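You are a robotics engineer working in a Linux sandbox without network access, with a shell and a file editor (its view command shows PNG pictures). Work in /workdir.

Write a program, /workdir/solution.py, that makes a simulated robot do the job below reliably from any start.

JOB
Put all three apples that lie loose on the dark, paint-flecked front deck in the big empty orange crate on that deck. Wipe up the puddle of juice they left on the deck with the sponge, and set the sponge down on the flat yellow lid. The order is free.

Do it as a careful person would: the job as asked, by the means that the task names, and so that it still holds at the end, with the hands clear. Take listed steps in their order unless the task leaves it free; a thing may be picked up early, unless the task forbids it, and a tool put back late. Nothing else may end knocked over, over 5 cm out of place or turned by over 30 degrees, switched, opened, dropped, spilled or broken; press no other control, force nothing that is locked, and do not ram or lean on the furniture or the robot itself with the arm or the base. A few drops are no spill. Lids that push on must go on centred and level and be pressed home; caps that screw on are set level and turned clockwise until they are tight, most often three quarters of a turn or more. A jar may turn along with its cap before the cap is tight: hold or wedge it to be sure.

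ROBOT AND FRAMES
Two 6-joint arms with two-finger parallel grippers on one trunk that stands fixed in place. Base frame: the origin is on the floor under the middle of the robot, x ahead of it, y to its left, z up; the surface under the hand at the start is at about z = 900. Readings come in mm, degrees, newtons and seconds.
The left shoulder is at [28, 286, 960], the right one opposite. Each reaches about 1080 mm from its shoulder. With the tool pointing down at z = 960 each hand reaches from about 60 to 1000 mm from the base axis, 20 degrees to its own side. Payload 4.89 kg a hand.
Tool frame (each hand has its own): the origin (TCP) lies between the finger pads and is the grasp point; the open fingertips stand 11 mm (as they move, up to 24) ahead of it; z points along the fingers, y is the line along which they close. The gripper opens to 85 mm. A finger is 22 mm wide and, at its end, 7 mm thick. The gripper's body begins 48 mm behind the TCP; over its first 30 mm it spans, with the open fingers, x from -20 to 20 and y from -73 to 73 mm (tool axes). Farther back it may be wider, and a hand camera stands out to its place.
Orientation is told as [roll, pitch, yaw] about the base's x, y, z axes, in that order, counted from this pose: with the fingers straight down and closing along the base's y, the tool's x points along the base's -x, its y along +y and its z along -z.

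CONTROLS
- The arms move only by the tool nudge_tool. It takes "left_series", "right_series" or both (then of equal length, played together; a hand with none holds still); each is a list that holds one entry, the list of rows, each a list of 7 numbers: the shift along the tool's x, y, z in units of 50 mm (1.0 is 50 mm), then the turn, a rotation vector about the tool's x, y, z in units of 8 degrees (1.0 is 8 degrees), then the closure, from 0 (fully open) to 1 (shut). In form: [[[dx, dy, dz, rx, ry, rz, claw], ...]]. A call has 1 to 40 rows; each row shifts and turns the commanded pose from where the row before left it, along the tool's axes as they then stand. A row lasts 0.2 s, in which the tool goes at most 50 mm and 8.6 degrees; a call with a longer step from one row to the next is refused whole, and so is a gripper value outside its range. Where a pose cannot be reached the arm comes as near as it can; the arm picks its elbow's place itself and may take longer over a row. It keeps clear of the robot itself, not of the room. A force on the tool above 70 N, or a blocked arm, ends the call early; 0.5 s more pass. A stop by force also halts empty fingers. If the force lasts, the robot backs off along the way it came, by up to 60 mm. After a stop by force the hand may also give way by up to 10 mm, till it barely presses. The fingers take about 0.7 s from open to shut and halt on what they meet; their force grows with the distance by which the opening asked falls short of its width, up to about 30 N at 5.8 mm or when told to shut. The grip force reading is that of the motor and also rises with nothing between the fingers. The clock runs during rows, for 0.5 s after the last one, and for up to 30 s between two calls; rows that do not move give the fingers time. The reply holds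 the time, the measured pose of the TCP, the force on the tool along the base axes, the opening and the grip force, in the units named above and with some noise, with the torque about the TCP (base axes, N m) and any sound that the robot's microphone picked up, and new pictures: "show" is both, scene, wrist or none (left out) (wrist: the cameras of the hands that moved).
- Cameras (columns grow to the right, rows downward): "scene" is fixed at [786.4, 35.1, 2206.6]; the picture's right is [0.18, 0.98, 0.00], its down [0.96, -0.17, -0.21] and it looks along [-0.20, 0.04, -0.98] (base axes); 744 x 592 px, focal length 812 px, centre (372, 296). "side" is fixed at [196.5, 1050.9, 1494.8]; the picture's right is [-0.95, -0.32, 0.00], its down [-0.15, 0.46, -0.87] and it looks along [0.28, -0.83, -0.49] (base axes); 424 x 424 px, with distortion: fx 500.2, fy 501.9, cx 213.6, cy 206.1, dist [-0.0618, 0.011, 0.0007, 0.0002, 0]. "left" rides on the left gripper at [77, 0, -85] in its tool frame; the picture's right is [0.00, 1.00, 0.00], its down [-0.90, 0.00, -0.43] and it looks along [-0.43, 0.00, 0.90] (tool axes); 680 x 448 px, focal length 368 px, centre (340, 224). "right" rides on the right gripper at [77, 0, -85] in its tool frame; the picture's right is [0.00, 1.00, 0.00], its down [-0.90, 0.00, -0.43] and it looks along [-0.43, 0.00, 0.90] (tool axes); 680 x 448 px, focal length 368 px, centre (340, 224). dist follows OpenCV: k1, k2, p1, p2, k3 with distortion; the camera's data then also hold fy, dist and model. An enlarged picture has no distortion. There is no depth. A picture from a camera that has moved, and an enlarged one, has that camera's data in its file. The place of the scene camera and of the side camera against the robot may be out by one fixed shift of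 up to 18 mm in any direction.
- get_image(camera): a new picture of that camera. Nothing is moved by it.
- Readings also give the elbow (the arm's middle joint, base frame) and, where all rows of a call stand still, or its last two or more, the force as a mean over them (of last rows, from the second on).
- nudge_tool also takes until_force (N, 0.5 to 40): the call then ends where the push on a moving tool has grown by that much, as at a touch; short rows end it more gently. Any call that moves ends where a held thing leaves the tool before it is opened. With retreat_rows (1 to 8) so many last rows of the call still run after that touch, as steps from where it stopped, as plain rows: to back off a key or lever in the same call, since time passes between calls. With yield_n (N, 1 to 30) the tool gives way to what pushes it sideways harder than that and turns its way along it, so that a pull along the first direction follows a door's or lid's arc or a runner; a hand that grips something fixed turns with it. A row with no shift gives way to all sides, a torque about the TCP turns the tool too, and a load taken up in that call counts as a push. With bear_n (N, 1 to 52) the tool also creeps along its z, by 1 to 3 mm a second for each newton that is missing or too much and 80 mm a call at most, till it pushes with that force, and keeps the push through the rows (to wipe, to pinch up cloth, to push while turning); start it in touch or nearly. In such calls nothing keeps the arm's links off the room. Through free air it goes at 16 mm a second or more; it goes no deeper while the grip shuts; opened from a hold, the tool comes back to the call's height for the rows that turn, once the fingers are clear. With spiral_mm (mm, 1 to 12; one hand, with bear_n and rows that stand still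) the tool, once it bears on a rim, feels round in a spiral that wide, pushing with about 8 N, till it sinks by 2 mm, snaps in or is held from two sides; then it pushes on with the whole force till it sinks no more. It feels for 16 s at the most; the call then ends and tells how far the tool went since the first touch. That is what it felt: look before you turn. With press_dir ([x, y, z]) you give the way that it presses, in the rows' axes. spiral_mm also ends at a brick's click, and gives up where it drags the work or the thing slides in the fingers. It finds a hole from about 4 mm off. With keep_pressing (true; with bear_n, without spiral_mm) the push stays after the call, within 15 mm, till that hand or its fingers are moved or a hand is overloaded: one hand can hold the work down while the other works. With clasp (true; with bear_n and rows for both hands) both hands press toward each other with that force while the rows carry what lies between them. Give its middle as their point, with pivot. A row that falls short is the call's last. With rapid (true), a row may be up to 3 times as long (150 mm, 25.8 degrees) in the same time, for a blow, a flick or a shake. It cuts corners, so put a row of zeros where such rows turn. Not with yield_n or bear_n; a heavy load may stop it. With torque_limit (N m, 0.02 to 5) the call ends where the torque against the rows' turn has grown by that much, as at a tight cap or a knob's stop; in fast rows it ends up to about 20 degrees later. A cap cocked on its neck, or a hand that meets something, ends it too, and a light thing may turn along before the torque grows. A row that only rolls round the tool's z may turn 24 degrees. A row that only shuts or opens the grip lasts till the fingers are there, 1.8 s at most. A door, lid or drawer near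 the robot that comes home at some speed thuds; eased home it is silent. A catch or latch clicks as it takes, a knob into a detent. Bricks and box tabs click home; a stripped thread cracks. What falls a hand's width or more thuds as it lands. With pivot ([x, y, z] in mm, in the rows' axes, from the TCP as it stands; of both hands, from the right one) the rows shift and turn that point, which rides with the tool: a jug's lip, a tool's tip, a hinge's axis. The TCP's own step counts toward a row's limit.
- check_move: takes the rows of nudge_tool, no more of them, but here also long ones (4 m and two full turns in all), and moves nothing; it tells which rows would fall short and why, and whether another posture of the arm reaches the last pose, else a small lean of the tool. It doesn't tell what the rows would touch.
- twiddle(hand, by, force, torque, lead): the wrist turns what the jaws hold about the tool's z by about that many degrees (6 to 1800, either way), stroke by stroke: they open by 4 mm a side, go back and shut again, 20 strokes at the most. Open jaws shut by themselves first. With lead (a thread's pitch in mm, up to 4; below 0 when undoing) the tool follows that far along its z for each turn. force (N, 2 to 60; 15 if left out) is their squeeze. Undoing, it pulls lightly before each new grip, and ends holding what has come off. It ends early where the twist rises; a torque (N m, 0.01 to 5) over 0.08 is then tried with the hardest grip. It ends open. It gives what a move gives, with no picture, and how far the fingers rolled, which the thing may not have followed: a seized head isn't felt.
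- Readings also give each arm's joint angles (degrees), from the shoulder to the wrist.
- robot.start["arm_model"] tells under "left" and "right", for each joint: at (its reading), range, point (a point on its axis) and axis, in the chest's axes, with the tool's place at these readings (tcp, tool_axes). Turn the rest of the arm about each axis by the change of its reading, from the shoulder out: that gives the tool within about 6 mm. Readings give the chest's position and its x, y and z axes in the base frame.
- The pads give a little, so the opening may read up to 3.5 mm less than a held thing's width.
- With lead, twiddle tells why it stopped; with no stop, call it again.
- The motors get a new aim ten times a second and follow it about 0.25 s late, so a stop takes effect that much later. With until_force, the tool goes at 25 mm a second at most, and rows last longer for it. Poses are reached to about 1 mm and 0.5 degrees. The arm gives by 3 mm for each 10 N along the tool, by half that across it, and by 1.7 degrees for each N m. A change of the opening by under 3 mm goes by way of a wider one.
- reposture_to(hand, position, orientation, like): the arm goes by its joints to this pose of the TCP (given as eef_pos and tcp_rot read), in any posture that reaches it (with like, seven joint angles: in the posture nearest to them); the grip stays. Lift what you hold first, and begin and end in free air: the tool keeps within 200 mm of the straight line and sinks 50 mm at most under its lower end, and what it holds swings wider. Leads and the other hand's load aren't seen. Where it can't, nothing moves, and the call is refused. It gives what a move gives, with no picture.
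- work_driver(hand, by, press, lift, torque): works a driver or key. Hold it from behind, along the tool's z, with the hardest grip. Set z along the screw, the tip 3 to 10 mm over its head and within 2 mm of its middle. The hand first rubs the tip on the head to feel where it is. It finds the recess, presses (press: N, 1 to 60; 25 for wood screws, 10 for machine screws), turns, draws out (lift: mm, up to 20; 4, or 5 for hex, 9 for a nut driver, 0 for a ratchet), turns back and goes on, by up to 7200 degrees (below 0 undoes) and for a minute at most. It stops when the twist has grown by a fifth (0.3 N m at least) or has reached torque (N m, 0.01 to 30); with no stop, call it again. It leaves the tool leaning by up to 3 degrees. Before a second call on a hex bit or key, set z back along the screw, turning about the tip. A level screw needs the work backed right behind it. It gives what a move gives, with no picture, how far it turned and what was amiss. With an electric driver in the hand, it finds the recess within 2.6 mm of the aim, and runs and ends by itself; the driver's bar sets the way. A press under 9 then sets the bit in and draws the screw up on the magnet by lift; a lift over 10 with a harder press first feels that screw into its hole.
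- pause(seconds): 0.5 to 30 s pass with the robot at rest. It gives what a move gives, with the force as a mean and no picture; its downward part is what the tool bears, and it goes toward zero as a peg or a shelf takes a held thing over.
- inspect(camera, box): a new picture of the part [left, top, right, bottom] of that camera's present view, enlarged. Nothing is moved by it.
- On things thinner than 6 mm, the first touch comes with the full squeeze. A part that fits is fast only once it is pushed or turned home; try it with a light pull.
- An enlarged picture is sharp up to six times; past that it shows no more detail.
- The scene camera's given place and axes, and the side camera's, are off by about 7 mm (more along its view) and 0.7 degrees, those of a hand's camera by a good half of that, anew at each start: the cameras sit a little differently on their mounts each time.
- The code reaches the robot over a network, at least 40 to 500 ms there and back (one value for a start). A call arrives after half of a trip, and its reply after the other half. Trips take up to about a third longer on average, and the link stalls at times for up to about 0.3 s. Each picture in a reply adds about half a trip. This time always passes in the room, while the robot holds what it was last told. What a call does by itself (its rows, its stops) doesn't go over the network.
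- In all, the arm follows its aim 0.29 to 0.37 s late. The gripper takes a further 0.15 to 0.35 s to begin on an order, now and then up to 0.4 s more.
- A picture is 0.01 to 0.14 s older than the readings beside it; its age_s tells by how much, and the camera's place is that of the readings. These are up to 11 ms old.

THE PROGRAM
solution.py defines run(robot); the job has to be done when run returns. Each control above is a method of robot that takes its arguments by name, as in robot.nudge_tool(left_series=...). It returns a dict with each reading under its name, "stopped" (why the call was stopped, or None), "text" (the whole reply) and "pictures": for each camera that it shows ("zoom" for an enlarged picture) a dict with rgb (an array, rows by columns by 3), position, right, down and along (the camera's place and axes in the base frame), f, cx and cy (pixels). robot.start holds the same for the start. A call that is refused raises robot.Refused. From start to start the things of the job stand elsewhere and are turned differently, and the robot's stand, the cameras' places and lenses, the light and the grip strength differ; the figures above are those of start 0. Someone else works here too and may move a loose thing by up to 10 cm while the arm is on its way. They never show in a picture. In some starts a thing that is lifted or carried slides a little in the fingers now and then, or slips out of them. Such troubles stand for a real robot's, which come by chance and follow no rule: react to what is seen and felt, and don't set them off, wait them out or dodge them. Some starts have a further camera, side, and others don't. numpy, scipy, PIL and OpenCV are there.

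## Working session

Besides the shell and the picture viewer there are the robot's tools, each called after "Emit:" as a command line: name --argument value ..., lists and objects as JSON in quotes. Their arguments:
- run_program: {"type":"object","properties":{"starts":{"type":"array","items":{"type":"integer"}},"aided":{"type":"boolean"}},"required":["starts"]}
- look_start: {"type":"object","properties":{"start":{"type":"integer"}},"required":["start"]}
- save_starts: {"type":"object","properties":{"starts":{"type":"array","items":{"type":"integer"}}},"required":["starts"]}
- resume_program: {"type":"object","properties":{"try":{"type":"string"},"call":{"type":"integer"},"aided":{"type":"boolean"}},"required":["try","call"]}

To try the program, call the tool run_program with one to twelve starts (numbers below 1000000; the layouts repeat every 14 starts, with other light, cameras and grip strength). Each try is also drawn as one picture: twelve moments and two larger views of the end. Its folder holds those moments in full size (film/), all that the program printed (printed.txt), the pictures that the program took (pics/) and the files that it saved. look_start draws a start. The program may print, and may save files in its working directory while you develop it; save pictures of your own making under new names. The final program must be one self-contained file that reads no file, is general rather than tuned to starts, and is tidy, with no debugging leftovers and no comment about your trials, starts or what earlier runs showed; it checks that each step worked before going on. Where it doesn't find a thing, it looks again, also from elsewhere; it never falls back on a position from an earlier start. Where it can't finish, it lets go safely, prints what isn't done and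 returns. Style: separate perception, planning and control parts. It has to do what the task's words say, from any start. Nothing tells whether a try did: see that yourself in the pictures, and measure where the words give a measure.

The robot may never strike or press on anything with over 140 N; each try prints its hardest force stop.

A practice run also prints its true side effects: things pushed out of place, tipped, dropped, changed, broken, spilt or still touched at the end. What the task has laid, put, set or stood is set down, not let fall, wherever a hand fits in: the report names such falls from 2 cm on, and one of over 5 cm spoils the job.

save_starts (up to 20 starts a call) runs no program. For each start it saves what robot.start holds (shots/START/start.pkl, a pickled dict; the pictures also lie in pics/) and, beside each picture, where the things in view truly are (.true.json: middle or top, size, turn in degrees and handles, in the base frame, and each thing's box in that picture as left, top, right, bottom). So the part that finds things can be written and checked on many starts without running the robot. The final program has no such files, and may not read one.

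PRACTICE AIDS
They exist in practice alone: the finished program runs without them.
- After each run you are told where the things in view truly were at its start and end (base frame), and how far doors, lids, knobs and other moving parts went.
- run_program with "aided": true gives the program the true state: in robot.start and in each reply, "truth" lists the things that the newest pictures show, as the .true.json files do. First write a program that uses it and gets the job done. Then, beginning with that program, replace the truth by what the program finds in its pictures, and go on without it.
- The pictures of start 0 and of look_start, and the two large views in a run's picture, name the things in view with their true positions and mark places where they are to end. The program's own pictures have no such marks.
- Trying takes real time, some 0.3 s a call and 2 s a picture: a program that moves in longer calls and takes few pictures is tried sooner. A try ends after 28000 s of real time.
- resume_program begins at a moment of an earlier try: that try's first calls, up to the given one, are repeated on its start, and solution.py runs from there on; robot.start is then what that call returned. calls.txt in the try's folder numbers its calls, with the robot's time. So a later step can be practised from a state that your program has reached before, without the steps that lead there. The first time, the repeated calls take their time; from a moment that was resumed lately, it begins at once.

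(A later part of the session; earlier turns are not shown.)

Emit:
run_program --starts '[20001,31415,42424,53537,64649,75757,86868,97979,108080,219191,320202,431313]'

```text
start 20001: the program ran to its end; ended at 291 s after 126 calls; force stops 0; side effects: none; picture: runs/013_start20001/film.png
truly, at the start (base frame, mm): apple middle [445.0, -75.0, 938.0], turned -6.0 degrees; crate middle [575.0, 272.0, 950.0], turned 90.0 degrees; apple middle [577.0, -50.0, 936.0], turned 90.0 degrees; apple middle [701.0, -55.0, 936.0], turned 91.0 degrees; sponge middle [425.0, -345.0, 916.0]; crate lid middle [739.0, -299.0, 907.0], turned -90.0 degrees
truly, at the end (base frame, mm): apple middle [577.0, 272.0, 945.0], turned -6.0 degrees; crate middle [575.0, 272.0, 950.0], turned 90.0 degrees; apple middle [551.0, 397.0, 943.0], turned 90.0 degrees; apple middle [651.0, 170.0, 943.0], turned 31.0 degrees; sponge middle [739.0, -299.0, 930.0]; crate lid middle [739.0, -299.0, 907.0], turned -90.0 degrees
an apple is set down in the crate
an apple is set down in the crate
an apple is set down in the crate
a round of wiping took juice off 7219 mm2
a round of wiping took juice off 6471 mm2
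a round of wiping took juice off 0 mm2
the sponge is set down on the lid
the job is done

start 31415: the program ran to its end; ended at 289 s after 120 calls; force stops 0; side effects: none; picture: runs/013_start31415/film.png
truly, at the start (base frame, mm): apple middle [503.0, 32.0, 938.0], turned 4.0 degrees; crate middle [625.0, 372.0, 950.0], turned 90.0 degrees; apple middle [627.0, 50.0, 936.0], turned 90.0 degrees; apple middle [769.0, 60.0, 936.0], turned 90.0 degrees; sponge middle [598.0, -290.0, 916.0]; crate lid middle [790.0, -180.0, 907.0], turned 90.0 degrees
truly, at the end (base frame, mm): apple middle [625.0, 381.0, 945.0], turned 5.0 degrees; crate middle [625.0, 372.0, 950.0], turned 90.0 degrees; apple middle [698.0, 277.0, 943.0], turned 30.0 degrees; apple middle [599.0, 500.0, 943.0], turned 90.0 degrees; sponge middle [791.0, -180.0, 930.0]; crate lid middle [790.0, -180.0, 907.0], turned 90.0 degrees
an apple is set down in the crate
an apple is set down in the crate
an apple is set down in the crate
a round of wiping took juice off 7066 mm2
a round of wiping took juice off 5968 mm2
a round of wiping took juice off 0 mm2
the sponge is set down on the lid
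the job is done

start 42424: the program ran to its end; ended at 274 s after 119 calls; force stops 0; side effects: none; picture: runs/013_start42424/film.png
truly, at the start (base frame, mm): apple middle [500.0, -50.0, 938.0], turned 90.0 degrees; crate middle [632.0, 304.0, 950.0], turned 96.0 degrees; apple middle [642.0, -23.0, 936.0], turned -167.0 degrees; apple middle [794.0, -37.0, 936.0], turned -15.0 degrees; sponge middle [491.0, -396.0, 916.0]; crate lid middle [799.0, -305.0, 907.0], turned 0.0 degrees
truly, at the end (base frame, mm): apple middle [631.0, 305.0, 945.0], turned 91.0 degrees; crate middle [632.0, 304.0, 950.0], turned 96.0 degrees; apple middle [644.0, 430.0, 943.0], turned -167.0 degrees; apple middle [692.0, 211.0, 943.0], turned 15.0 degrees; sponge middle [799.0, -304.0, 930.0]; crate lid middle [799.0, -305.0, 907.0], turned 0.0 degrees
an apple is set down in the crate
an apple is set down in the crate
an apple is set down in the crate
a round of wiping took juice off 7084 mm2
a round of wiping took juice off 5815 mm2
a round of wiping took juice off 0 mm2
the sponge is set down on the lid
the job is done

start 53537: the program ran to its end; ended at 249 s after 120 calls; force stops 0; side effects: none; picture: runs/013_start53537/film.png
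truly, at the start (base frame, mm): apple middle [550.0, -51.0, 938.0], turned 90.0 degrees; crate middle [690.0, 353.0, 950.0], turned -18.0 degrees; apple middle [654.0, -48.0, 936.0], turned -2.0 degrees; apple middle [837.0, -15.0, 936.0], turned -174.0 degrees; sponge middle [601.0, -341.0, 916.0]; crate lid middle [840.0, -280.0, 907.0], turned 90.0 degrees
truly, at the end (base frame, mm): apple middle [686.0, 356.0, 945.0], turned 86.0 degrees; crate middle [690.0, 353.0, 950.0], turned -18.0 degrees; apple middle [807.0, 314.0, 943.0], turned -1.0 degrees; apple middle [574.0, 313.0, 943.0], turned 133.0 degrees; sponge middle [839.0, -283.0, 930.0]; crate lid middle [840.0, -280.0, 907.0], turned 90.0 degrees
an apple is set down in the crate
an apple is set down in the crate
an apple is set down in the crate
a round of wiping took juice off 6921 mm2
a round of wiping took juice off 6678 mm2
a round of wiping took juice off 0 mm2
the sponge is set down on the lid
the job is done

start 64649: the program ran to its end; ended at 283 s after 120 calls; force stops 0; side effects: none; picture: runs/013_start64649/film.png
truly, at the start (base frame, mm): apple middle [500.0, -1.0, 938.0], turned 90.0 degrees; crate middle [611.0, 317.0, 950.0], turned 2.0 degrees; apple middle [612.0, -1.0, 936.0], turned -85.0 degrees; apple middle [714.0, 18.0, 936.0], turned 99.0 degrees; sponge middle [582.0, -341.0, 916.0]; crate lid middle [817.0, -254.0, 907.0], turned -80.0 degrees
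truly, at the end (base frame, mm): apple middle [615.0, 323.0, 945.0], turned 89.0 degrees; crate middle [611.0, 317.0, 950.0], turned 2.0 degrees; apple middle [738.0, 324.0, 943.0], turned -85.0 degrees; apple middle [514.0, 296.0, 943.0], turned 130.0 degrees; sponge middle [818.0, -255.0, 930.0]; crate lid middle [817.0, -254.0, 907.0], turned -80.0 degrees
an apple is set down in the crate
an apple is set down in the crate
an apple is set down in the crate
a round of wiping took juice off 7085 mm2
a round of wiping took juice off 5839 mm2
a round of wiping took juice off 0 mm2
the sponge is set down on the lid
the job is done

start 75757: the program ran to its end; ended at 252 s after 119 calls; force stops 0; side effects: none; picture: runs/013_start75757/film.png
truly, at the start (base frame, mm): apple middle [466.0, 73.0, 938.0], turned 79.0 degrees; crate middle [633.0, 506.0, 950.0], turned 14.0 degrees; apple middle [612.0, 56.0, 936.0], turned -160.0 degrees; apple middle [719.0, 60.0, 936.0], turned 90.0 degrees; sponge middle [427.0, -283.0, 916.0]; crate lid middle [771.0, -143.0, 907.0], turned 178.0 degrees
truly, at the end (base frame, mm): apple middle [631.0, 507.0, 945.0], turned 77.0 degrees; crate middle [633.0, 506.0, 950.0], turned 14.0 degrees; apple middle [744.0, 479.0, 943.0], turned -159.0 degrees; apple middle [556.0, 408.0, 943.0], turned 1.0 degrees; sponge middle [772.0, -144.0, 930.0]; crate lid middle [771.0, -143.0, 907.0], turned 178.0 degrees
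an apple is set down in the crate
an apple is set down in the crate
an apple is set down in the crate
a round of wiping took juice off 7056 mm2
a round of wiping took juice off 6488 mm2
a round of wiping took juice off 0 mm2
the sponge is set down on the lid
the job is done

start 86868: the program ran to its end; ended at 253 s after 121 calls; force stops 0; side effects: none; picture: runs/013_start86868/film.png
truly, at the start (base frame, mm): apple middle [469.0, 36.0, 938.0], turned -156.0 degrees; crate middle [613.0, 391.0, 950.0], turned -84.0 degrees; apple middle [627.0, 0.0, 936.0], turned 90.0 degrees; apple middle [745.0, 26.0, 936.0], turned 117.0 degrees; sponge middle [558.0, -352.0, 916.0]; crate lid middle [824.0, -258.0, 907.0], turned 87.0 degrees
truly, at the end (base frame, mm): apple middle [612.0, 390.0, 945.0], turned -157.0 degrees; crate middle [613.0, 391.0, 950.0], turned -84.0 degrees; apple middle [653.0, 497.0, 943.0], turned 90.0 degrees; apple middle [625.0, 268.0, 943.0], turned 27.0 degrees; sponge middle [827.0, -237.0, 930.0]; crate lid middle [824.0, -258.0, 907.0], turned 87.0 degrees
an apple is set down in the crate
an apple is set down in the crate
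an apple is set down in the crate
a round of wiping took juice off 7038 mm2
a round of wiping took juice off 7389 mm2
a round of wiping took juice off 0 mm2
the sponge is set down on the lid
the job is done

start 97979: the program ran to its end; ended at 395 s after 173 calls; force stops 0; side effects: sponge was laid on the spill, not wiped over it; picture: runs/013_start97979/film.png
truly, at the start (base frame, mm): apple middle [510.0, -24.0, 938.0], turned 5.0 degrees; crate middle [625.0, 322.0, 950.0], turned 90.0 degrees; apple middle [650.0, 13.0, 936.0], turned 163.0 degrees; apple middle [769.0, 10.0, 936.0], turned 90.0 degrees; sponge middle [543.0, -271.0, 916.0]; crate lid middle [790.0, -230.0, 907.0], turned 90.0 degrees
truly, at the end (base frame, mm): apple middle [630.0, 325.0, 945.0], turned 5.0 degrees; crate middle [625.0, 322.0, 950.0], turned 90.0 degrees; apple middle [626.0, 471.0, 943.0], turned 161.0 degrees; apple middle [674.0, 196.0, 943.0], turned 0.0 degrees; sponge middle [544.0, -270.0, 916.0]; crate lid middle [790.0, -230.0, 907.0], turned 90.0 degrees
an apple is set down in the crate
an apple is set down in the crate
an apple is set down in the crate
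use_sponge broke off: the right hand did not arrive (None)
use_sponge broke off: the right hand did not arrive (None)
use_sponge broke off: the right hand did not arrive (None)
use_sponge broke off: the right hand did not arrive (None)
use_sponge broke off: the right hand did not arrive (None)
use_sponge broke off: the right hand did not arrive (None)
not done: the juice is not wiped up; the sponge is not seen on the lid

start 108080: the program ran to its end; ended at 290 s after 120 calls; force stops 0; side effects: none; picture: runs/013_start108080/film.png
truly, at the start (base frame, mm): apple middle [450.0, -1.0, 938.0], turned 90.0 degrees; crate middle [594.0, 402.0, 950.0], turned -171.0 degrees; apple middle [566.0, 27.0, 936.0], turned -166.0 degrees; apple middle [693.0, 15.0, 936.0], turned 175.0 degrees; sponge middle [568.0, -265.0, 916.0]; crate lid middle [820.0, -237.0, 907.0], turned 78.0 degrees
truly, at the end (base frame, mm): apple middle [594.0, 402.0, 945.0], turned 89.0 degrees; crate middle [594.0, 402.0, 950.0], turned -172.0 degrees; apple middle [722.0, 418.0, 943.0], turned -167.0 degrees; apple middle [487.0, 462.0, 943.0], turned 176.0 degrees; sponge middle [819.0, -236.0, 930.0]; crate lid middle [820.0, -237.0, 907.0], turned 78.0 degrees
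an apple is set down in the crate
an apple is set down in the crate
an apple is set down in the crate
a round of wiping took juice off 6972 mm2
a round of wiping took juice off 6173 mm2
a round of wiping took juice off 0 mm2
the sponge is set down on the lid
the job is done

start 219191: the program ran to its end; ended at 269 s after 120 calls; force stops 0; side effects: none; picture: runs/013_start219191/film.png
truly, at the start (base frame, mm): apple middle [510.0, -24.0, 938.0], turned 5.0 degrees; crate middle [625.0, 322.0, 950.0], turned 90.0 degrees; apple middle [650.0, 13.0, 936.0], turned 163.0 degrees; apple middle [769.0, 10.0, 936.0], turned 90.0 degrees; sponge middle [543.0, -271.0, 916.0]; crate lid middle [790.0, -230.0, 907.0], turned 90.0 degrees
truly, at the end (base frame, mm): apple middle [623.0, 320.0, 945.0], turned 4.0 degrees; crate middle [625.0, 322.0, 950.0], turned 90.0 degrees; apple middle [627.0, 470.0, 943.0], turned 163.0 degrees; apple middle [675.0, 196.0, 943.0], turned 0.0 degrees; sponge middle [790.0, -232.0, 930.0]; crate lid middle [790.0, -230.0, 907.0], turned 90.0 degrees
an apple is set down in the crate
an apple is set down in the crate
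an apple is set down in the crate
a round of wiping took juice off 7210 mm2
a round of wiping took juice off 6681 mm2
a round of wiping took juice off 0 mm2
the sponge is set down on the lid
the job is done

start 320202: the program ran to its end; ended at 277 s after 119 calls; force stops 0; side effects: none; picture: runs/013_start320202/film.png
truly, at the start (base frame, mm): apple middle [514.0, 52.0, 938.0], turned -100.0 degrees; crate middle [625.0, 372.0, 950.0], turned 90.0 degrees; apple middle [627.0, 50.0, 936.0], turned 90.0 degrees; apple middle [769.0, 60.0, 936.0], turned 90.0 degrees; sponge middle [519.0, -241.0, 916.0]; crate lid middle [801.0, -154.0, 907.0], turned 177.0 degrees
truly, at the end (base frame, mm): apple middle [620.0, 373.0, 945.0], turned -100.0 degrees; crate middle [625.0, 372.0, 950.0], turned 90.0 degrees; apple middle [595.0, 498.0, 943.0], turned 90.0 degrees; apple middle [698.0, 272.0, 943.0], turned 31.0 degrees; sponge middle [803.0, -155.0, 930.0]; crate lid middle [801.0, -154.0, 907.0], turned 177.0 degrees
an apple is set down in the crate
an apple is set down in the crate
an apple is set down in the crate
a round of wiping took juice off 7093 mm2
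a round of wiping took juice off 6139 mm2
a round of wiping took juice off 0 mm2
the sponge is set down on the lid
the job is done

start 431313: the program ran to its end; ended at 265 s after 120 calls; force stops 0; side effects: none; picture: runs/013_start431313/film.png
truly, at the start (base frame, mm): apple middle [550.0, -51.0, 938.0], turned 90.0 degrees; crate middle [690.0, 353.0, 950.0], turned -18.0 degrees; apple middle [654.0, -48.0, 936.0], turned -2.0 degrees; apple middle [837.0, -15.0, 936.0], turned -174.0 degrees; sponge middle [601.0, -341.0, 916.0]; crate lid middle [840.0, -280.0, 907.0], turned 90.0 degrees
truly, at the end (base frame, mm): apple middle [689.0, 354.0, 945.0], turned 89.0 degrees; crate middle [690.0, 353.0, 950.0], turned -18.0 degrees; apple middle [808.0, 317.0, 943.0], turned -2.0 degrees; apple middle [556.0, 343.0, 943.0], turned 96.0 degrees; sponge middle [837.0, -280.0, 930.0]; crate lid middle [840.0, -280.0, 907.0], turned 90.0 degrees
an apple is set down in the crate
an apple is set down in the crate
an apple is set down in the crate
a round of wiping took juice off 6937 mm2
a round of wiping took juice off 7065 mm2
a round of wiping took juice off 0 mm2
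the sponge is set down on the lid
the job is done
```

```bash
cd /workdir; ls runs/013_start97979 runs/013_start97979/*; cat runs/013_start97979/printed.txt; cat runs/013_start97979/calls.txt | tail -120
```

```text
runs/013_start97979/calls.txt
runs/013_start97979/film.png
runs/013_start97979/printed.txt
runs/013_start97979/solution.py

runs/013_start97979:
calls.txt
film
film.png
pics
printed.txt
solution.py

runs/013_start97979/film:
00_0s.png
01_31s.png
02_62s.png
03_77s.png
04_101s.png
05_121s.png
06_155s.png
07_193s.png
08_239s.png
09_278s.png
10_353s.png
11_395s.png

runs/013_start97979/pics:
000_left.json
000_left.png
000_right.json
000_right.png
000_scene.json
000_scene.png
000_side.json
000_side.png
004_left.json
004_left.png
006_left.json
006_left.png
009_left.json
009_left.png
013_right.json
013_right.png
015_right.json
015_right.png
018_right.json
018_right.png
020_zoom.json
020_zoom.png
021_scene.json
021_scene.png
024_left.json
024_left.png
028_left.json
028_left.png
037_scene.json
037_scene.png
045_scene.json
045_scene.png
048_left.json
048_left.png
052_left.json
052_left.png
061_scene.json
061_scene.png
069_scene.json
069_scene.png
071_left.json
071_left.png
075_left.json
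075_left.png
084_scene.json
084_scene.png
091_scene.json
091_scene.png
094_right.json
094_right.png
111_scene.json
111_scene.png
114_right.json
114_right.png
131_scene.json
131_scene.png
134_right.json
134_right.png
150_scene.json
150_scene.png
153_right.json
153_right.png
169_scene.json
169_scene.png
172_right.json
172_right.png
188_scene.json
188_scene.png
191_right.json
191_right.png
206_scene.json
206_scene.png
an apple is set down in the crate
an apple is set down in the crate
an apple is set down in the crate
use_sponge broke off: the right hand did not arrive (None)
use_sponge broke off: the right hand did not arrive (None)
use_sponge broke off: the right hand did not arrive (None)
use_sponge broke off: the right hand did not arrive (None)
use_sponge broke off: the right hand did not arrive (None)
use_sponge broke off: the right hand did not arrive (None)
not done: the juice is not wiped up; the sponge is not seen on the lid
54 127.2 s nudge_tool
55 127.3 s get_image
56 129.8 s nudge_tool
57 131.7 s nudge_tool
58 131.7 s get_image
59 133.6 s nudge_tool
60 135.6 s nudge_tool
61 137.6 s nudge_tool
62 139.9 s nudge_tool
63 142.1 s nudge_tool
64 146.3 s nudge_tool
65 146.4 s get_image
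66 153.7 s nudge_tool
67 154.8 s nudge_tool
68 156.4 s nudge_tool
69 158.4 s nudge_tool
70 162.0 s nudge_tool
71 162.1 s get_image
72 166.3 s nudge_tool
73 168.1 s nudge_tool
74 168.2 s get_image
75 169.7 s nudge_tool
76 171.9 s nudge_tool
77 173.9 s nudge_tool
78 175.5 s nudge_tool
79 179.5 s nudge_tool
80 180.5 s nudge_tool
81 182.5 s nudge_tool
82 186.1 s nudge_tool
83 192.8 s nudge_tool
84 194.0 s nudge_tool
85 195.8 s nudge_tool
86 197.6 s nudge_tool
87 200.6 s nudge_tool
88 200.7 s get_image
89 204.9 s nudge_tool
90 206.7 s nudge_tool
91 206.8 s get_image
92 208.3 s nudge_tool
93 210.5 s nudge_tool
94 212.5 s nudge_tool
95 214.1 s nudge_tool
96 217.9 s nudge_tool
97 218.9 s nudge_tool
98 221.0 s nudge_tool
99 224.6 s nudge_tool
100 231.4 s nudge_tool
101 232.7 s nudge_tool
102 234.5 s nudge_tool
103 236.3 s nudge_tool
104 239.3 s nudge_tool
105 239.4 s get_image
106 243.9 s nudge_tool
107 245.7 s nudge_tool
108 245.8 s get_image
109 247.4 s nudge_tool
110 249.6 s nudge_tool
111 251.6 s nudge_tool
112 253.2 s nudge_tool
113 257.0 s nudge_tool
114 258.0 s nudge_tool
115 260.0 s nudge_tool
116 263.6 s nudge_tool
117 270.3 s nudge_tool
118 271.6 s nudge_tool
119 273.4 s nudge_tool
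120 275.2 s nudge_tool
121 278.2 s nudge_tool
122 278.2 s get_image
123 282.6 s nudge_tool
124 284.4 s nudge_tool
125 284.5 s get_image
126 286.0 s nudge_tool
127 288.2 s nudge_tool
128 290.4 s nudge_tool
129 292.1 s nudge_tool
130 295.9 s nudge_tool
131 296.9 s nudge_tool
132 299.0 s nudge_tool
133 302.6 s nudge_tool
134 309.2 s nudge_tool
135 310.4 s nudge_tool
136 312.2 s nudge_tool
137 314.2 s nudge_tool
138 317.2 s nudge_tool
139 317.3 s get_image
140 321.5 s nudge_tool
141 323.4 s nudge_tool
142 323.4 s get_image
143 325.0 s nudge_tool
144 327.2 s nudge_tool
145 329.2 s nudge_tool
146 330.9 s nudge_tool
147 334.9 s nudge_tool
148 335.9 s nudge_tool
149 337.9 s nudge_tool
150 341.5 s nudge_tool
151 348.4 s nudge_tool
152 349.7 s nudge_tool
153 351.5 s nudge_tool
154 353.3 s nudge_tool
155 356.3 s nudge_tool
156 356.4 s get_image
157 360.5 s nudge_tool
158 362.3 s nudge_tool
159 362.4 s get_image
160 364.0 s nudge_tool
161 366.2 s nudge_tool
162 368.0 s nudge_tool
163 369.6 s nudge_tool
164 373.4 s nudge_tool
165 374.4 s nudge_tool
166 376.4 s nudge_tool
167 380.0 s nudge_tool
168 386.8 s nudge_tool
169 388.1 s nudge_tool
170 389.9 s nudge_tool
171 391.7 s nudge_tool
172 394.7 s nudge_tool
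173 394.8 s get_image
```

```bash
cd /workdir; cat src/d_ctrl.py src/e_job.py
```

```text
# ========================================================================= control

ROW_SHIFT, ROW_TURN, MOST_ROWS = 50.0, 8.0, 40      # units and limit of nudge_tool
FAST, CARRY, GENTLE, SLOW = 45.0, 32.0, 14.0, 4.5   # mm in a row
OPEN, PINCH, SHUT = 0.0, 0.55, 1.0                  # closures
WIPE_FORCE = 8.0


def path_rows(start, goals, speed, closure):
    """Rows for nudge_tool that go straight from pose to pose, easing in and out."""
    poses = [start]
    for goal in goals:
        begin, change = poses[-1], goal - poses[-1]
        turn = abs(change[5]) + np.linalg.norm(change[3:5])
        count = max(1, int(np.ceil(max(np.linalg.norm(change[:3]) / speed, turn / ROW_TURN))))
        steps = np.r_[0.4, np.ones(count), 0.4] if speed > GENTLE and count > 1 else np.ones(count)
        poses += [begin + change * part for part in np.cumsum(steps) / steps.sum()]
    rows = []
    for before, after in zip(poses, poses[1:]):
        back = tool_axes(before).T
        shift = back @ (after - before)[:3]
        turn = Rotation.from_matrix(back @ tool_axes(after)).as_rotvec(degrees=True)
        rows.append([*(shift / ROW_SHIFT).tolist(), *(turn / ROW_TURN).tolist(), closure])
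    return rows


class Arm:
    """One arm with its gripper."""

    def __init__(self, robot, hand):
        self.robot, self.hand, self.readings = robot, hand, robot.start
        self.reach = Reach(robot.start["arm_model"][hand], robot.start["chest position"])
        self.side = np.sign(self.reach.base[1])
        self.closure = OPEN
        self.source = None      # the pose in which the load was picked up

    @property
    def pose(self):
        return pose_from_reading(self._read("eef_pos"), self._read("tcp_rot"))

    @property
    def opening(self):
        return self._read("opening")

    @property
    def holding(self):
        apart = self.opening > (55 if self.closure == SHUT else 20)
        return self.closure != OPEN and self._read("grip_force") > 2 and apart

    def _read(self, name):
        return self.readings[f"{self.hand}_{name}"]

    def _still_rows(self, count):
        return [[0.0] * 6 + [self.closure]] * count

    def _play(self, rows, **options):
        """Play the rows; tell whether they ran to their end."""
        for first in range(0, len(rows), MOST_ROWS):
            series = {f"{self.hand}_series": [rows[first:first + MOST_ROWS]]}
            self.readings = self.robot.nudge_tool(**series, **options)
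            if self.source is not None and not self.holding:
                self.source = None
                raise StepFailed("the load slipped out of the fingers")
            if self.readings["stopped"]:
                return False
        return True

    def move(self, goal, speed=FAST, settle=0):
        """Go straight to the pose through free air, then stand still for so many rows."""
        for _ in range(2):
            rows = path_rows(self.pose, [goal], speed, self.closure)
            ran = self._play(rows + self._still_rows(settle))
            if np.linalg.norm(self._read("wrist_force")) > 15:
                raise StepFailed(f"the {self.hand} hand met something")
            if np.linalg.norm((self.pose - goal)[:3]) < 12 and abs(self.pose[5] - goal[5]) < 5:
                return
            if not ran:
                break
        raise StepFailed(f"the {self.hand} hand did not arrive ({self.readings['stopped']})")

    def rise(self, z, speed=FAST):
        """Go up to that height at least; a stretched arm also draws in."""
        goal = at_height(self.pose, z)
        if z - self.pose[2] > 8:
            inward = self.reach.base[:2] - goal[:2]
            for _ in range(12):
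                if not self.reach.allows(goal) and np.linalg.norm(inward) > 600:
                    goal[:2] += 10 * inward / np.linalg.norm(inward)
            self.move(goal, speed)

    def travel(self, goal, height=TRAVEL_Z, speed=FAST, settle=0):
        """Go up to the height, across and down to the pose."""
        self.rise(height, speed)
        if goal[2] < height - 8:
            self.move(at_height(goal, height), speed)
        self.move(goal, speed, settle)

    def feel(self, goal, force):
        """Creep toward the pose; tell whether something was touched on the way."""
        return not self._play(path_rows(self.pose, [goal], SLOW, self.closure), until_force=force)

    def rub(self, stops):
        """Slide through the poses, pressing on what is below."""
        for first in range(0, len(stops), 3):
            goals = at_height(stops[first:first + 3], self.pose[2])
            if not self._play(path_rows(self.pose, goals, GENTLE, self.closure), bear_n=WIPE_FORCE):
                raise StepFailed(f"the stroke was stopped ({self.readings['stopped']})")

    def grip(self, closure):
        self.closure = closure
        self._play(self._still_rows(2))
        if not self.holding:
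            raise StepFailed("the fingers closed on nothing")
        self.source = self.pose

    def release(self):
        self.source = None
        if self.closure != OPEN:
            self.closure = OPEN
            self._play(self._still_rows(2))

    def lower(self, rest, force):
        """Bring the load down until it touches twice at one height, near that of the pose."""
        touched = np.inf
        for _ in range(5):
            if not self.feel(at_height(rest, rest[2] - 20), force):
                raise StepFailed("nothing was felt under the load")
            if touched - self.pose[2] < 5 and self.pose[2] < rest[2] + 25:
                return
            touched = self.pose[2]
        raise StepFailed("something is in the way under the load")

    def park(self):
        """Wait out at the arm's own side, away from the things and the scene camera's view."""
        spot = make_pose((self.reach.base[0] + 330, self.reach.base[1] + 170 * self.side, 1200))
        if np.abs(self.pose - spot).max() > 15:
            self.travel(spot)


# ============================================================================= job

# Spots of the work area that each hand's camera looks at, to calibrate and to search
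LOOK_SPOTS = {"left": ((600, 0), (620, 380), (850, 150)), "right": ((550, -200), (800, -230))}
LEAST_MATCHES = 40
APPLE_TRIES, SPONGE_TRIES, WIPE_ROUNDS = 12, 6, 6


class Job:
    def __init__(self, robot):
        self.robot = robot
        self.arms = {hand: Arm(robot, hand) for hand in ("left", "right")}
        self.calibration = Calibration()
        self.layout = Layout()
        self.tried_apples = []  # one entry for each time that a hand went for an apple
        self.spent_grips = []
        self.puddle = None      # points of the deck on which juice was seen
        self.wiped = False

    # ---- looking

    def picture(self, camera):
        return self.robot.get_image(camera=camera)["pictures"][camera]

    def look(self, camera):
        return self.calibration.view(camera, self.picture(camera))

    def enlarged(self, xy, reach):
        """An enlarged scene picture of the deck round a spot."""
        view = self.calibration.view("scene", self.robot.start["pictures"]["scene"])
        pixels = view.project(with_z(xy + reach * heading(np.arange(0, 360, 30)), DECK_Z))
        box = np.clip([pixels.min(axis=0), pixels.max(axis=0)], 0, view.rgb.shape[1::-1])
        reply = self.robot.inspect(camera="scene", box=box.astype(int).ravel().tolist())
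        return reply["pictures"]["zoom"]

    def calibrate(self):
        """Let the cameras look at the deck until enough flecks bear out each one's mount."""
        self.arms["right"].park()
        for arm in self.arms.values():
            self.attempt(self.calibrate_hand, arm)
            arm.park()
        for spot, reach in product(LOOK_SPOTS["left"], (380, 200)):
            self.calibration.add("scene", self.enlarged(np.array(spot), reach))
            if self.calibration.solve()["scene"] >= LEAST_MATCHES:
                return
        raise StepFailed("the scene camera shows too few flecks")

    def calibrate_hand(self, arm):
        """Show the hand camera a part of the deck from three sides."""
        self.calibration.add(arm.hand, self.robot.start["pictures"][arm.hand])
        for spot in LOOK_SPOTS[arm.hand]:
            for yaw, distance in ((-70, 300), (0, 380), (70, 300)):
                pose = plan_look(arm.reach, with_z(spot, DECK_Z), distance, yaw, yaw_weight=1)
                arm.travel(pose, settle=1)
                self.calibration.add(arm.hand, self.picture(arm.hand))
            if self.calibration.solve()[arm.hand] >= LEAST_MATCHES:
                return
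        raise StepFailed(f"the {arm.hand} camera shows too few flecks")

    def take_stock(self):
        """See where everything is; the hand cameras search for what the scene camera misses."""
        for arm in self.arms.values():
            self.attempt(arm.park)
        self.layout = find_layout(self.look("scene"))
        for arm in self.arms.values():
            self.attempt(self.search, arm)
            self.attempt(arm.park)
        if self.puddle is None:
            self.puddle = self.layout.juice

    def search(self, arm):
        for spot in LOOK_SPOTS[arm.hand]:
            if self.unseen():
                print(f"looking for {', '.join(self.unseen())} with the {arm.hand} hand")
                arm.travel(plan_look(arm.reach, with_z(spot, DECK_Z), 460, 0), settle=1)
                complete_layout(self.layout, self.look(arm.hand))

    def unseen(self):
        layout = self.layout
        missing = {"the crate": layout.crate is None, "the lid": layout.lid is None,
                   "the sponge": layout.sponge is None,
                   "an apple": len(layout.apples) < APPLE_COUNT,
                   "the juice": layout.juice is None and self.puddle is None}
        return [name for name, is_missing in missing.items() if is_missing]

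    def measure_apple(self, arm, expected, tolerance):
        apple = trace_apple(self.look(arm.hand), expected, tolerance)
        if apple is None:
            raise StepFailed("the apple is no longer where it was seen")
        return apple

    # ---- apples

    def shift_apple(self, apple):
        """Measure the apple from above, then take it to the crate."""
        self.tried_apples.append(apple)
        arm = choose_arm(self.arms.values(), apple, self.layout.crate)
        self.layout.apples = [other for other in self.layout.apples if other is not apple]
        arm.travel(plan_look(arm.reach, apple.centre, 240, 0), settle=1)
        apple = self.measure_apple(arm, apple.centre, 25)
        grip = plan_apple_grip(arm.reach, apple, self.layout, arm.pose[5], self.spent_grips)
        place = plan_apple_place(arm.reach, grip, self.layout)
        self.pick_apple(arm, apple, grip)
        self.place_apple(arm, place)
        print("an apple is set down in the crate")

    def pick_apple(self, arm, apple, grip):
        """Centre the fingers on the apple by sight, slip them over it and lift it."""
        arm.travel(backed_off(grip, STANDOFF), settle=1)
        closing = tool_axes(grip)[:, 1]
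        for _ in range(3):
            aim = self.measure_apple(arm, apple.centre, 12).grip_point(closing)
            grip = grip + make_pose(closing * ((aim - grip[:3]) @ closing))
            if abs((arm.pose - grip)[:3] @ closing) < 3:
                break
            arm.move(backed_off(grip, STANDOFF), GENTLE, settle=1)
        self.spent_grips.append(grip)
        for remaining in (44, 22, 0):
            touched = arm.feel(backed_off(grip, remaining), 6)
            if touched and np.linalg.norm((arm.pose - grip)[:3]) > 8:
                raise StepFailed("the fingers met something on the way down")
        arm.grip(SHUT)
        if arm.opening < 1.7 * APPLE_RADIUS:
            raise StepFailed("the apple is caught by its edge only")
        arm.rise(TRAVEL_Z, CARRY)

    def place_apple(self, arm, place):
        """Carry the apple over its spot, see that the crate is still there and set it down."""
        arm.move(at_height(place, TRAVEL_Z), CARRY)
        view = self.look("scene")
        crate = find_crate(view)
        if crate and crate.shift_from(self.layout.crate) > 20:
            shift = with_z(crate.xy - self.layout.crate.xy, 0.0)
            self.layout.crate = crate
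            # The hand may hide apples, whether they have moved along with the crate or not.
            self.layout.apples += [Apple(apple.centre + shift) for apple in self.layout.apples]
            self.layout.apples += find_apples(view, self.layout)
            place = plan_apple_place(arm.reach, place, self.layout)
            arm.move(at_height(place, TRAVEL_Z), CARRY)
        arm.lower(place, 3)
        arm.release()
        arm.rise(TRAVEL_Z, CARRY)

    # ---- sponge

    def use_sponge(self):
        """Take the sponge, wipe if that is still to do, and leave it on the lid."""
        arm = choose_arm(self.arms.values(), self.layout.sponge, self.layout.lid)
        self.pick_sponge(arm, self.layout.sponge)
        self.layout.sponge = None
        if self.puddle is not None and not self.wiped:
            self.wipe(arm)
        self.place_sponge(arm)
        print("the sponge is set down on the lid")
        if self.wiped:
            self.check_deck(arm)

    def pick_sponge(self, arm, expected):
        """Measure the sponge with the hand camera and pinch it."""
        grip = plan_sponge_grip(arm.reach, expected, 0)
        height = TRAVEL_Z if arm.reach.allows(at_height(grip, TRAVEL_Z)) else grip[2] + STANDOFF
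        arm.travel(backed_off(grip, STANDOFF), height, settle=1)
        sponge = find_sponge(self.look(arm.hand), self.layout, area_round(grip, 110))
        if sponge is None or sponge.shift_from(expected) > 25:
            raise StepFailed("the sponge is no longer where it was seen")
        grip = plan_sponge_grip(arm.reach, sponge, grip[5])
        arm.move(backed_off(grip, 30), GENTLE)
        if arm.feel(grip, 4) and arm.pose[2] > grip[2] + 4:
            raise StepFailed("the fingers met something on the way down")
        arm.grip(PINCH)

    def carry_sponge(self, arm, goal):
        """Take the sponge to above the pose, no higher than the way there asks."""
        height = carry_height(arm.pose, goal, self.layout.obstacles(), SPONGE_HANG)
        arm.travel(at_height(goal, height), height, CARRY)

    def follow_lid(self):
        """Bring the lid's place up to date; tell whether it was moved."""
        lid = find_lid(self.look("scene"), self.layout)
        moved = lid is not None and lid.shift_from(self.layout.lid) > 15
        if moved:
            self.layout.lid = lid
        return moved

    def view_puddle(self, arm):
        """Hold the sponge aside; return a close view of the puddle and the juice that it shows."""
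        middle = self.puddle.mean(axis=0)
        self.carry_sponge(arm, make_pose((middle[0], middle[1] + 175 * arm.side, 0), arm.pose[5]))
        self.follow_lid()
        view = self.calibration.view("scene", self.enlarged(middle, 110))
        return view, find_juice(view, self.layout, area_round(middle, 100), least_area=40)

    def wipe(self, arm):
        """Wipe round after round, until one of them finds nothing more to take up."""
        view, juice = self.view_puddle(arm)
        for _ in range(WIPE_ROUNDS):
            if juice is not None:
                self.puddle = np.vstack([self.puddle, juice])
            stops = plan_wipe(arm.reach, self.puddle, self.layout.obstacles(), arm.pose[5])
            self.carry_sponge(arm, stops[0])
            arm.lower(stops[0], 3)
            arm.rub(stops)
            before = view
            view, juice = self.view_puddle(arm)
            removed = juice_removed(before, view, self.puddle)
            print(f"a round of wiping took juice off {removed} mm2")
            if juice is None and removed < 60:
                self.wiped = True
                return

    def place_sponge(self, arm):
        """Carry the sponge over the lid, see that the lid is still there and set it down."""
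        for _ in range(3):
            place = plan_sponge_place(arm.reach, self.layout.lid, arm.pose[5])
            self.carry_sponge(arm, place)
            if not self.follow_lid():
                break
        arm.lower(place, 2)
        arm.release()
        arm.rise(arm.pose[2] + 60, GENTLE)

    def check_deck(self, arm):
        """Look at the wiped place with the hand camera too; what it finds is still to wipe."""
        middle = self.puddle.mean(axis=0)
        arm.travel(plan_look(arm.reach, with_z(middle, DECK_Z), 380, arm.pose[5]), settle=1)
        view = self.look(arm.hand)
        juice = find_juice(view, self.layout, area_round(middle, 110), least_area=40)
        if juice is not None:
            print("the hand camera still sees juice")
            self.puddle, self.wiped = juice, False

    # ---- the whole

    def sponge_on_lid(self):
        lid, sponge = self.layout.lid, self.layout.sponge
        return lid is not None and sponge is not None and lid.inset(sponge.corners()).min() > 0

    def let_go(self):
        """Put a load back where it came from, open the hands and draw back one that leans."""
        for arm in self.arms.values():
            if arm.source is not None and np.linalg.norm((arm.pose - arm.source)[:3]) > 10:
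                try:
                    arm.travel(at_height(arm.source, TRAVEL_Z), speed=CARRY)
                    arm.lower(arm.source, 3)
                except StepFailed as failure:
                    print(f"could not put the load back: {failure}")
            arm.release()
            if lean_of(arm.pose) > 4 and arm.pose[2] < TRAVEL_Z - STANDOFF:
                arm.feel(backed_off(arm.pose, 45), 20)

    def attempt(self, step, *arguments):
        """Run a step; if it fails, say so and let go safely."""
        try:
            step(*arguments)
        except (StepFailed, self.robot.Refused) as failure:
            print(f"{step.__name__} broke off: {failure}")
            self.let_go()

    def work(self):
        """Look, do the next thing that is still to do, and look again."""
        self.attempt(self.calibrate)
        sponge_tries = 0
        while True:
            self.take_stock()
            layout = self.layout
            loose = sorted(layout.loose_apples(), key=lambda apple: (
                sum(apple.distance(tried.centre) < 0 for tried in self.tried_apples), apple.xy[0]))
            to_wipe = self.puddle is not None and not self.wiped
            if loose and layout.crate and len(self.tried_apples) < APPLE_TRIES:
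                self.attempt(self.shift_apple, loose[0])
            elif (layout.sponge and layout.lid and sponge_tries < SPONGE_TRIES
                  and (to_wipe or not self.sponge_on_lid())):
                sponge_tries += 1
                self.attempt(self.use_sponge)
            else:
                return

    def left_undone(self):
        stowed = len(self.layout.apples) - len(self.layout.loose_apples())
        checks = {f"only {stowed} apples are seen in the crate": stowed >= APPLE_COUNT,
                  "the juice is not wiped up": self.wiped,
                  "the sponge is not seen on the lid": self.sponge_on_lid()}
        return [lack for lack, done in checks.items() if not done]


def run(robot):
    job = Job(robot)
    job.work()
    undone = job.left_undone()
    print("not done: " + "; ".join(undone) if undone else "the job is done")
```

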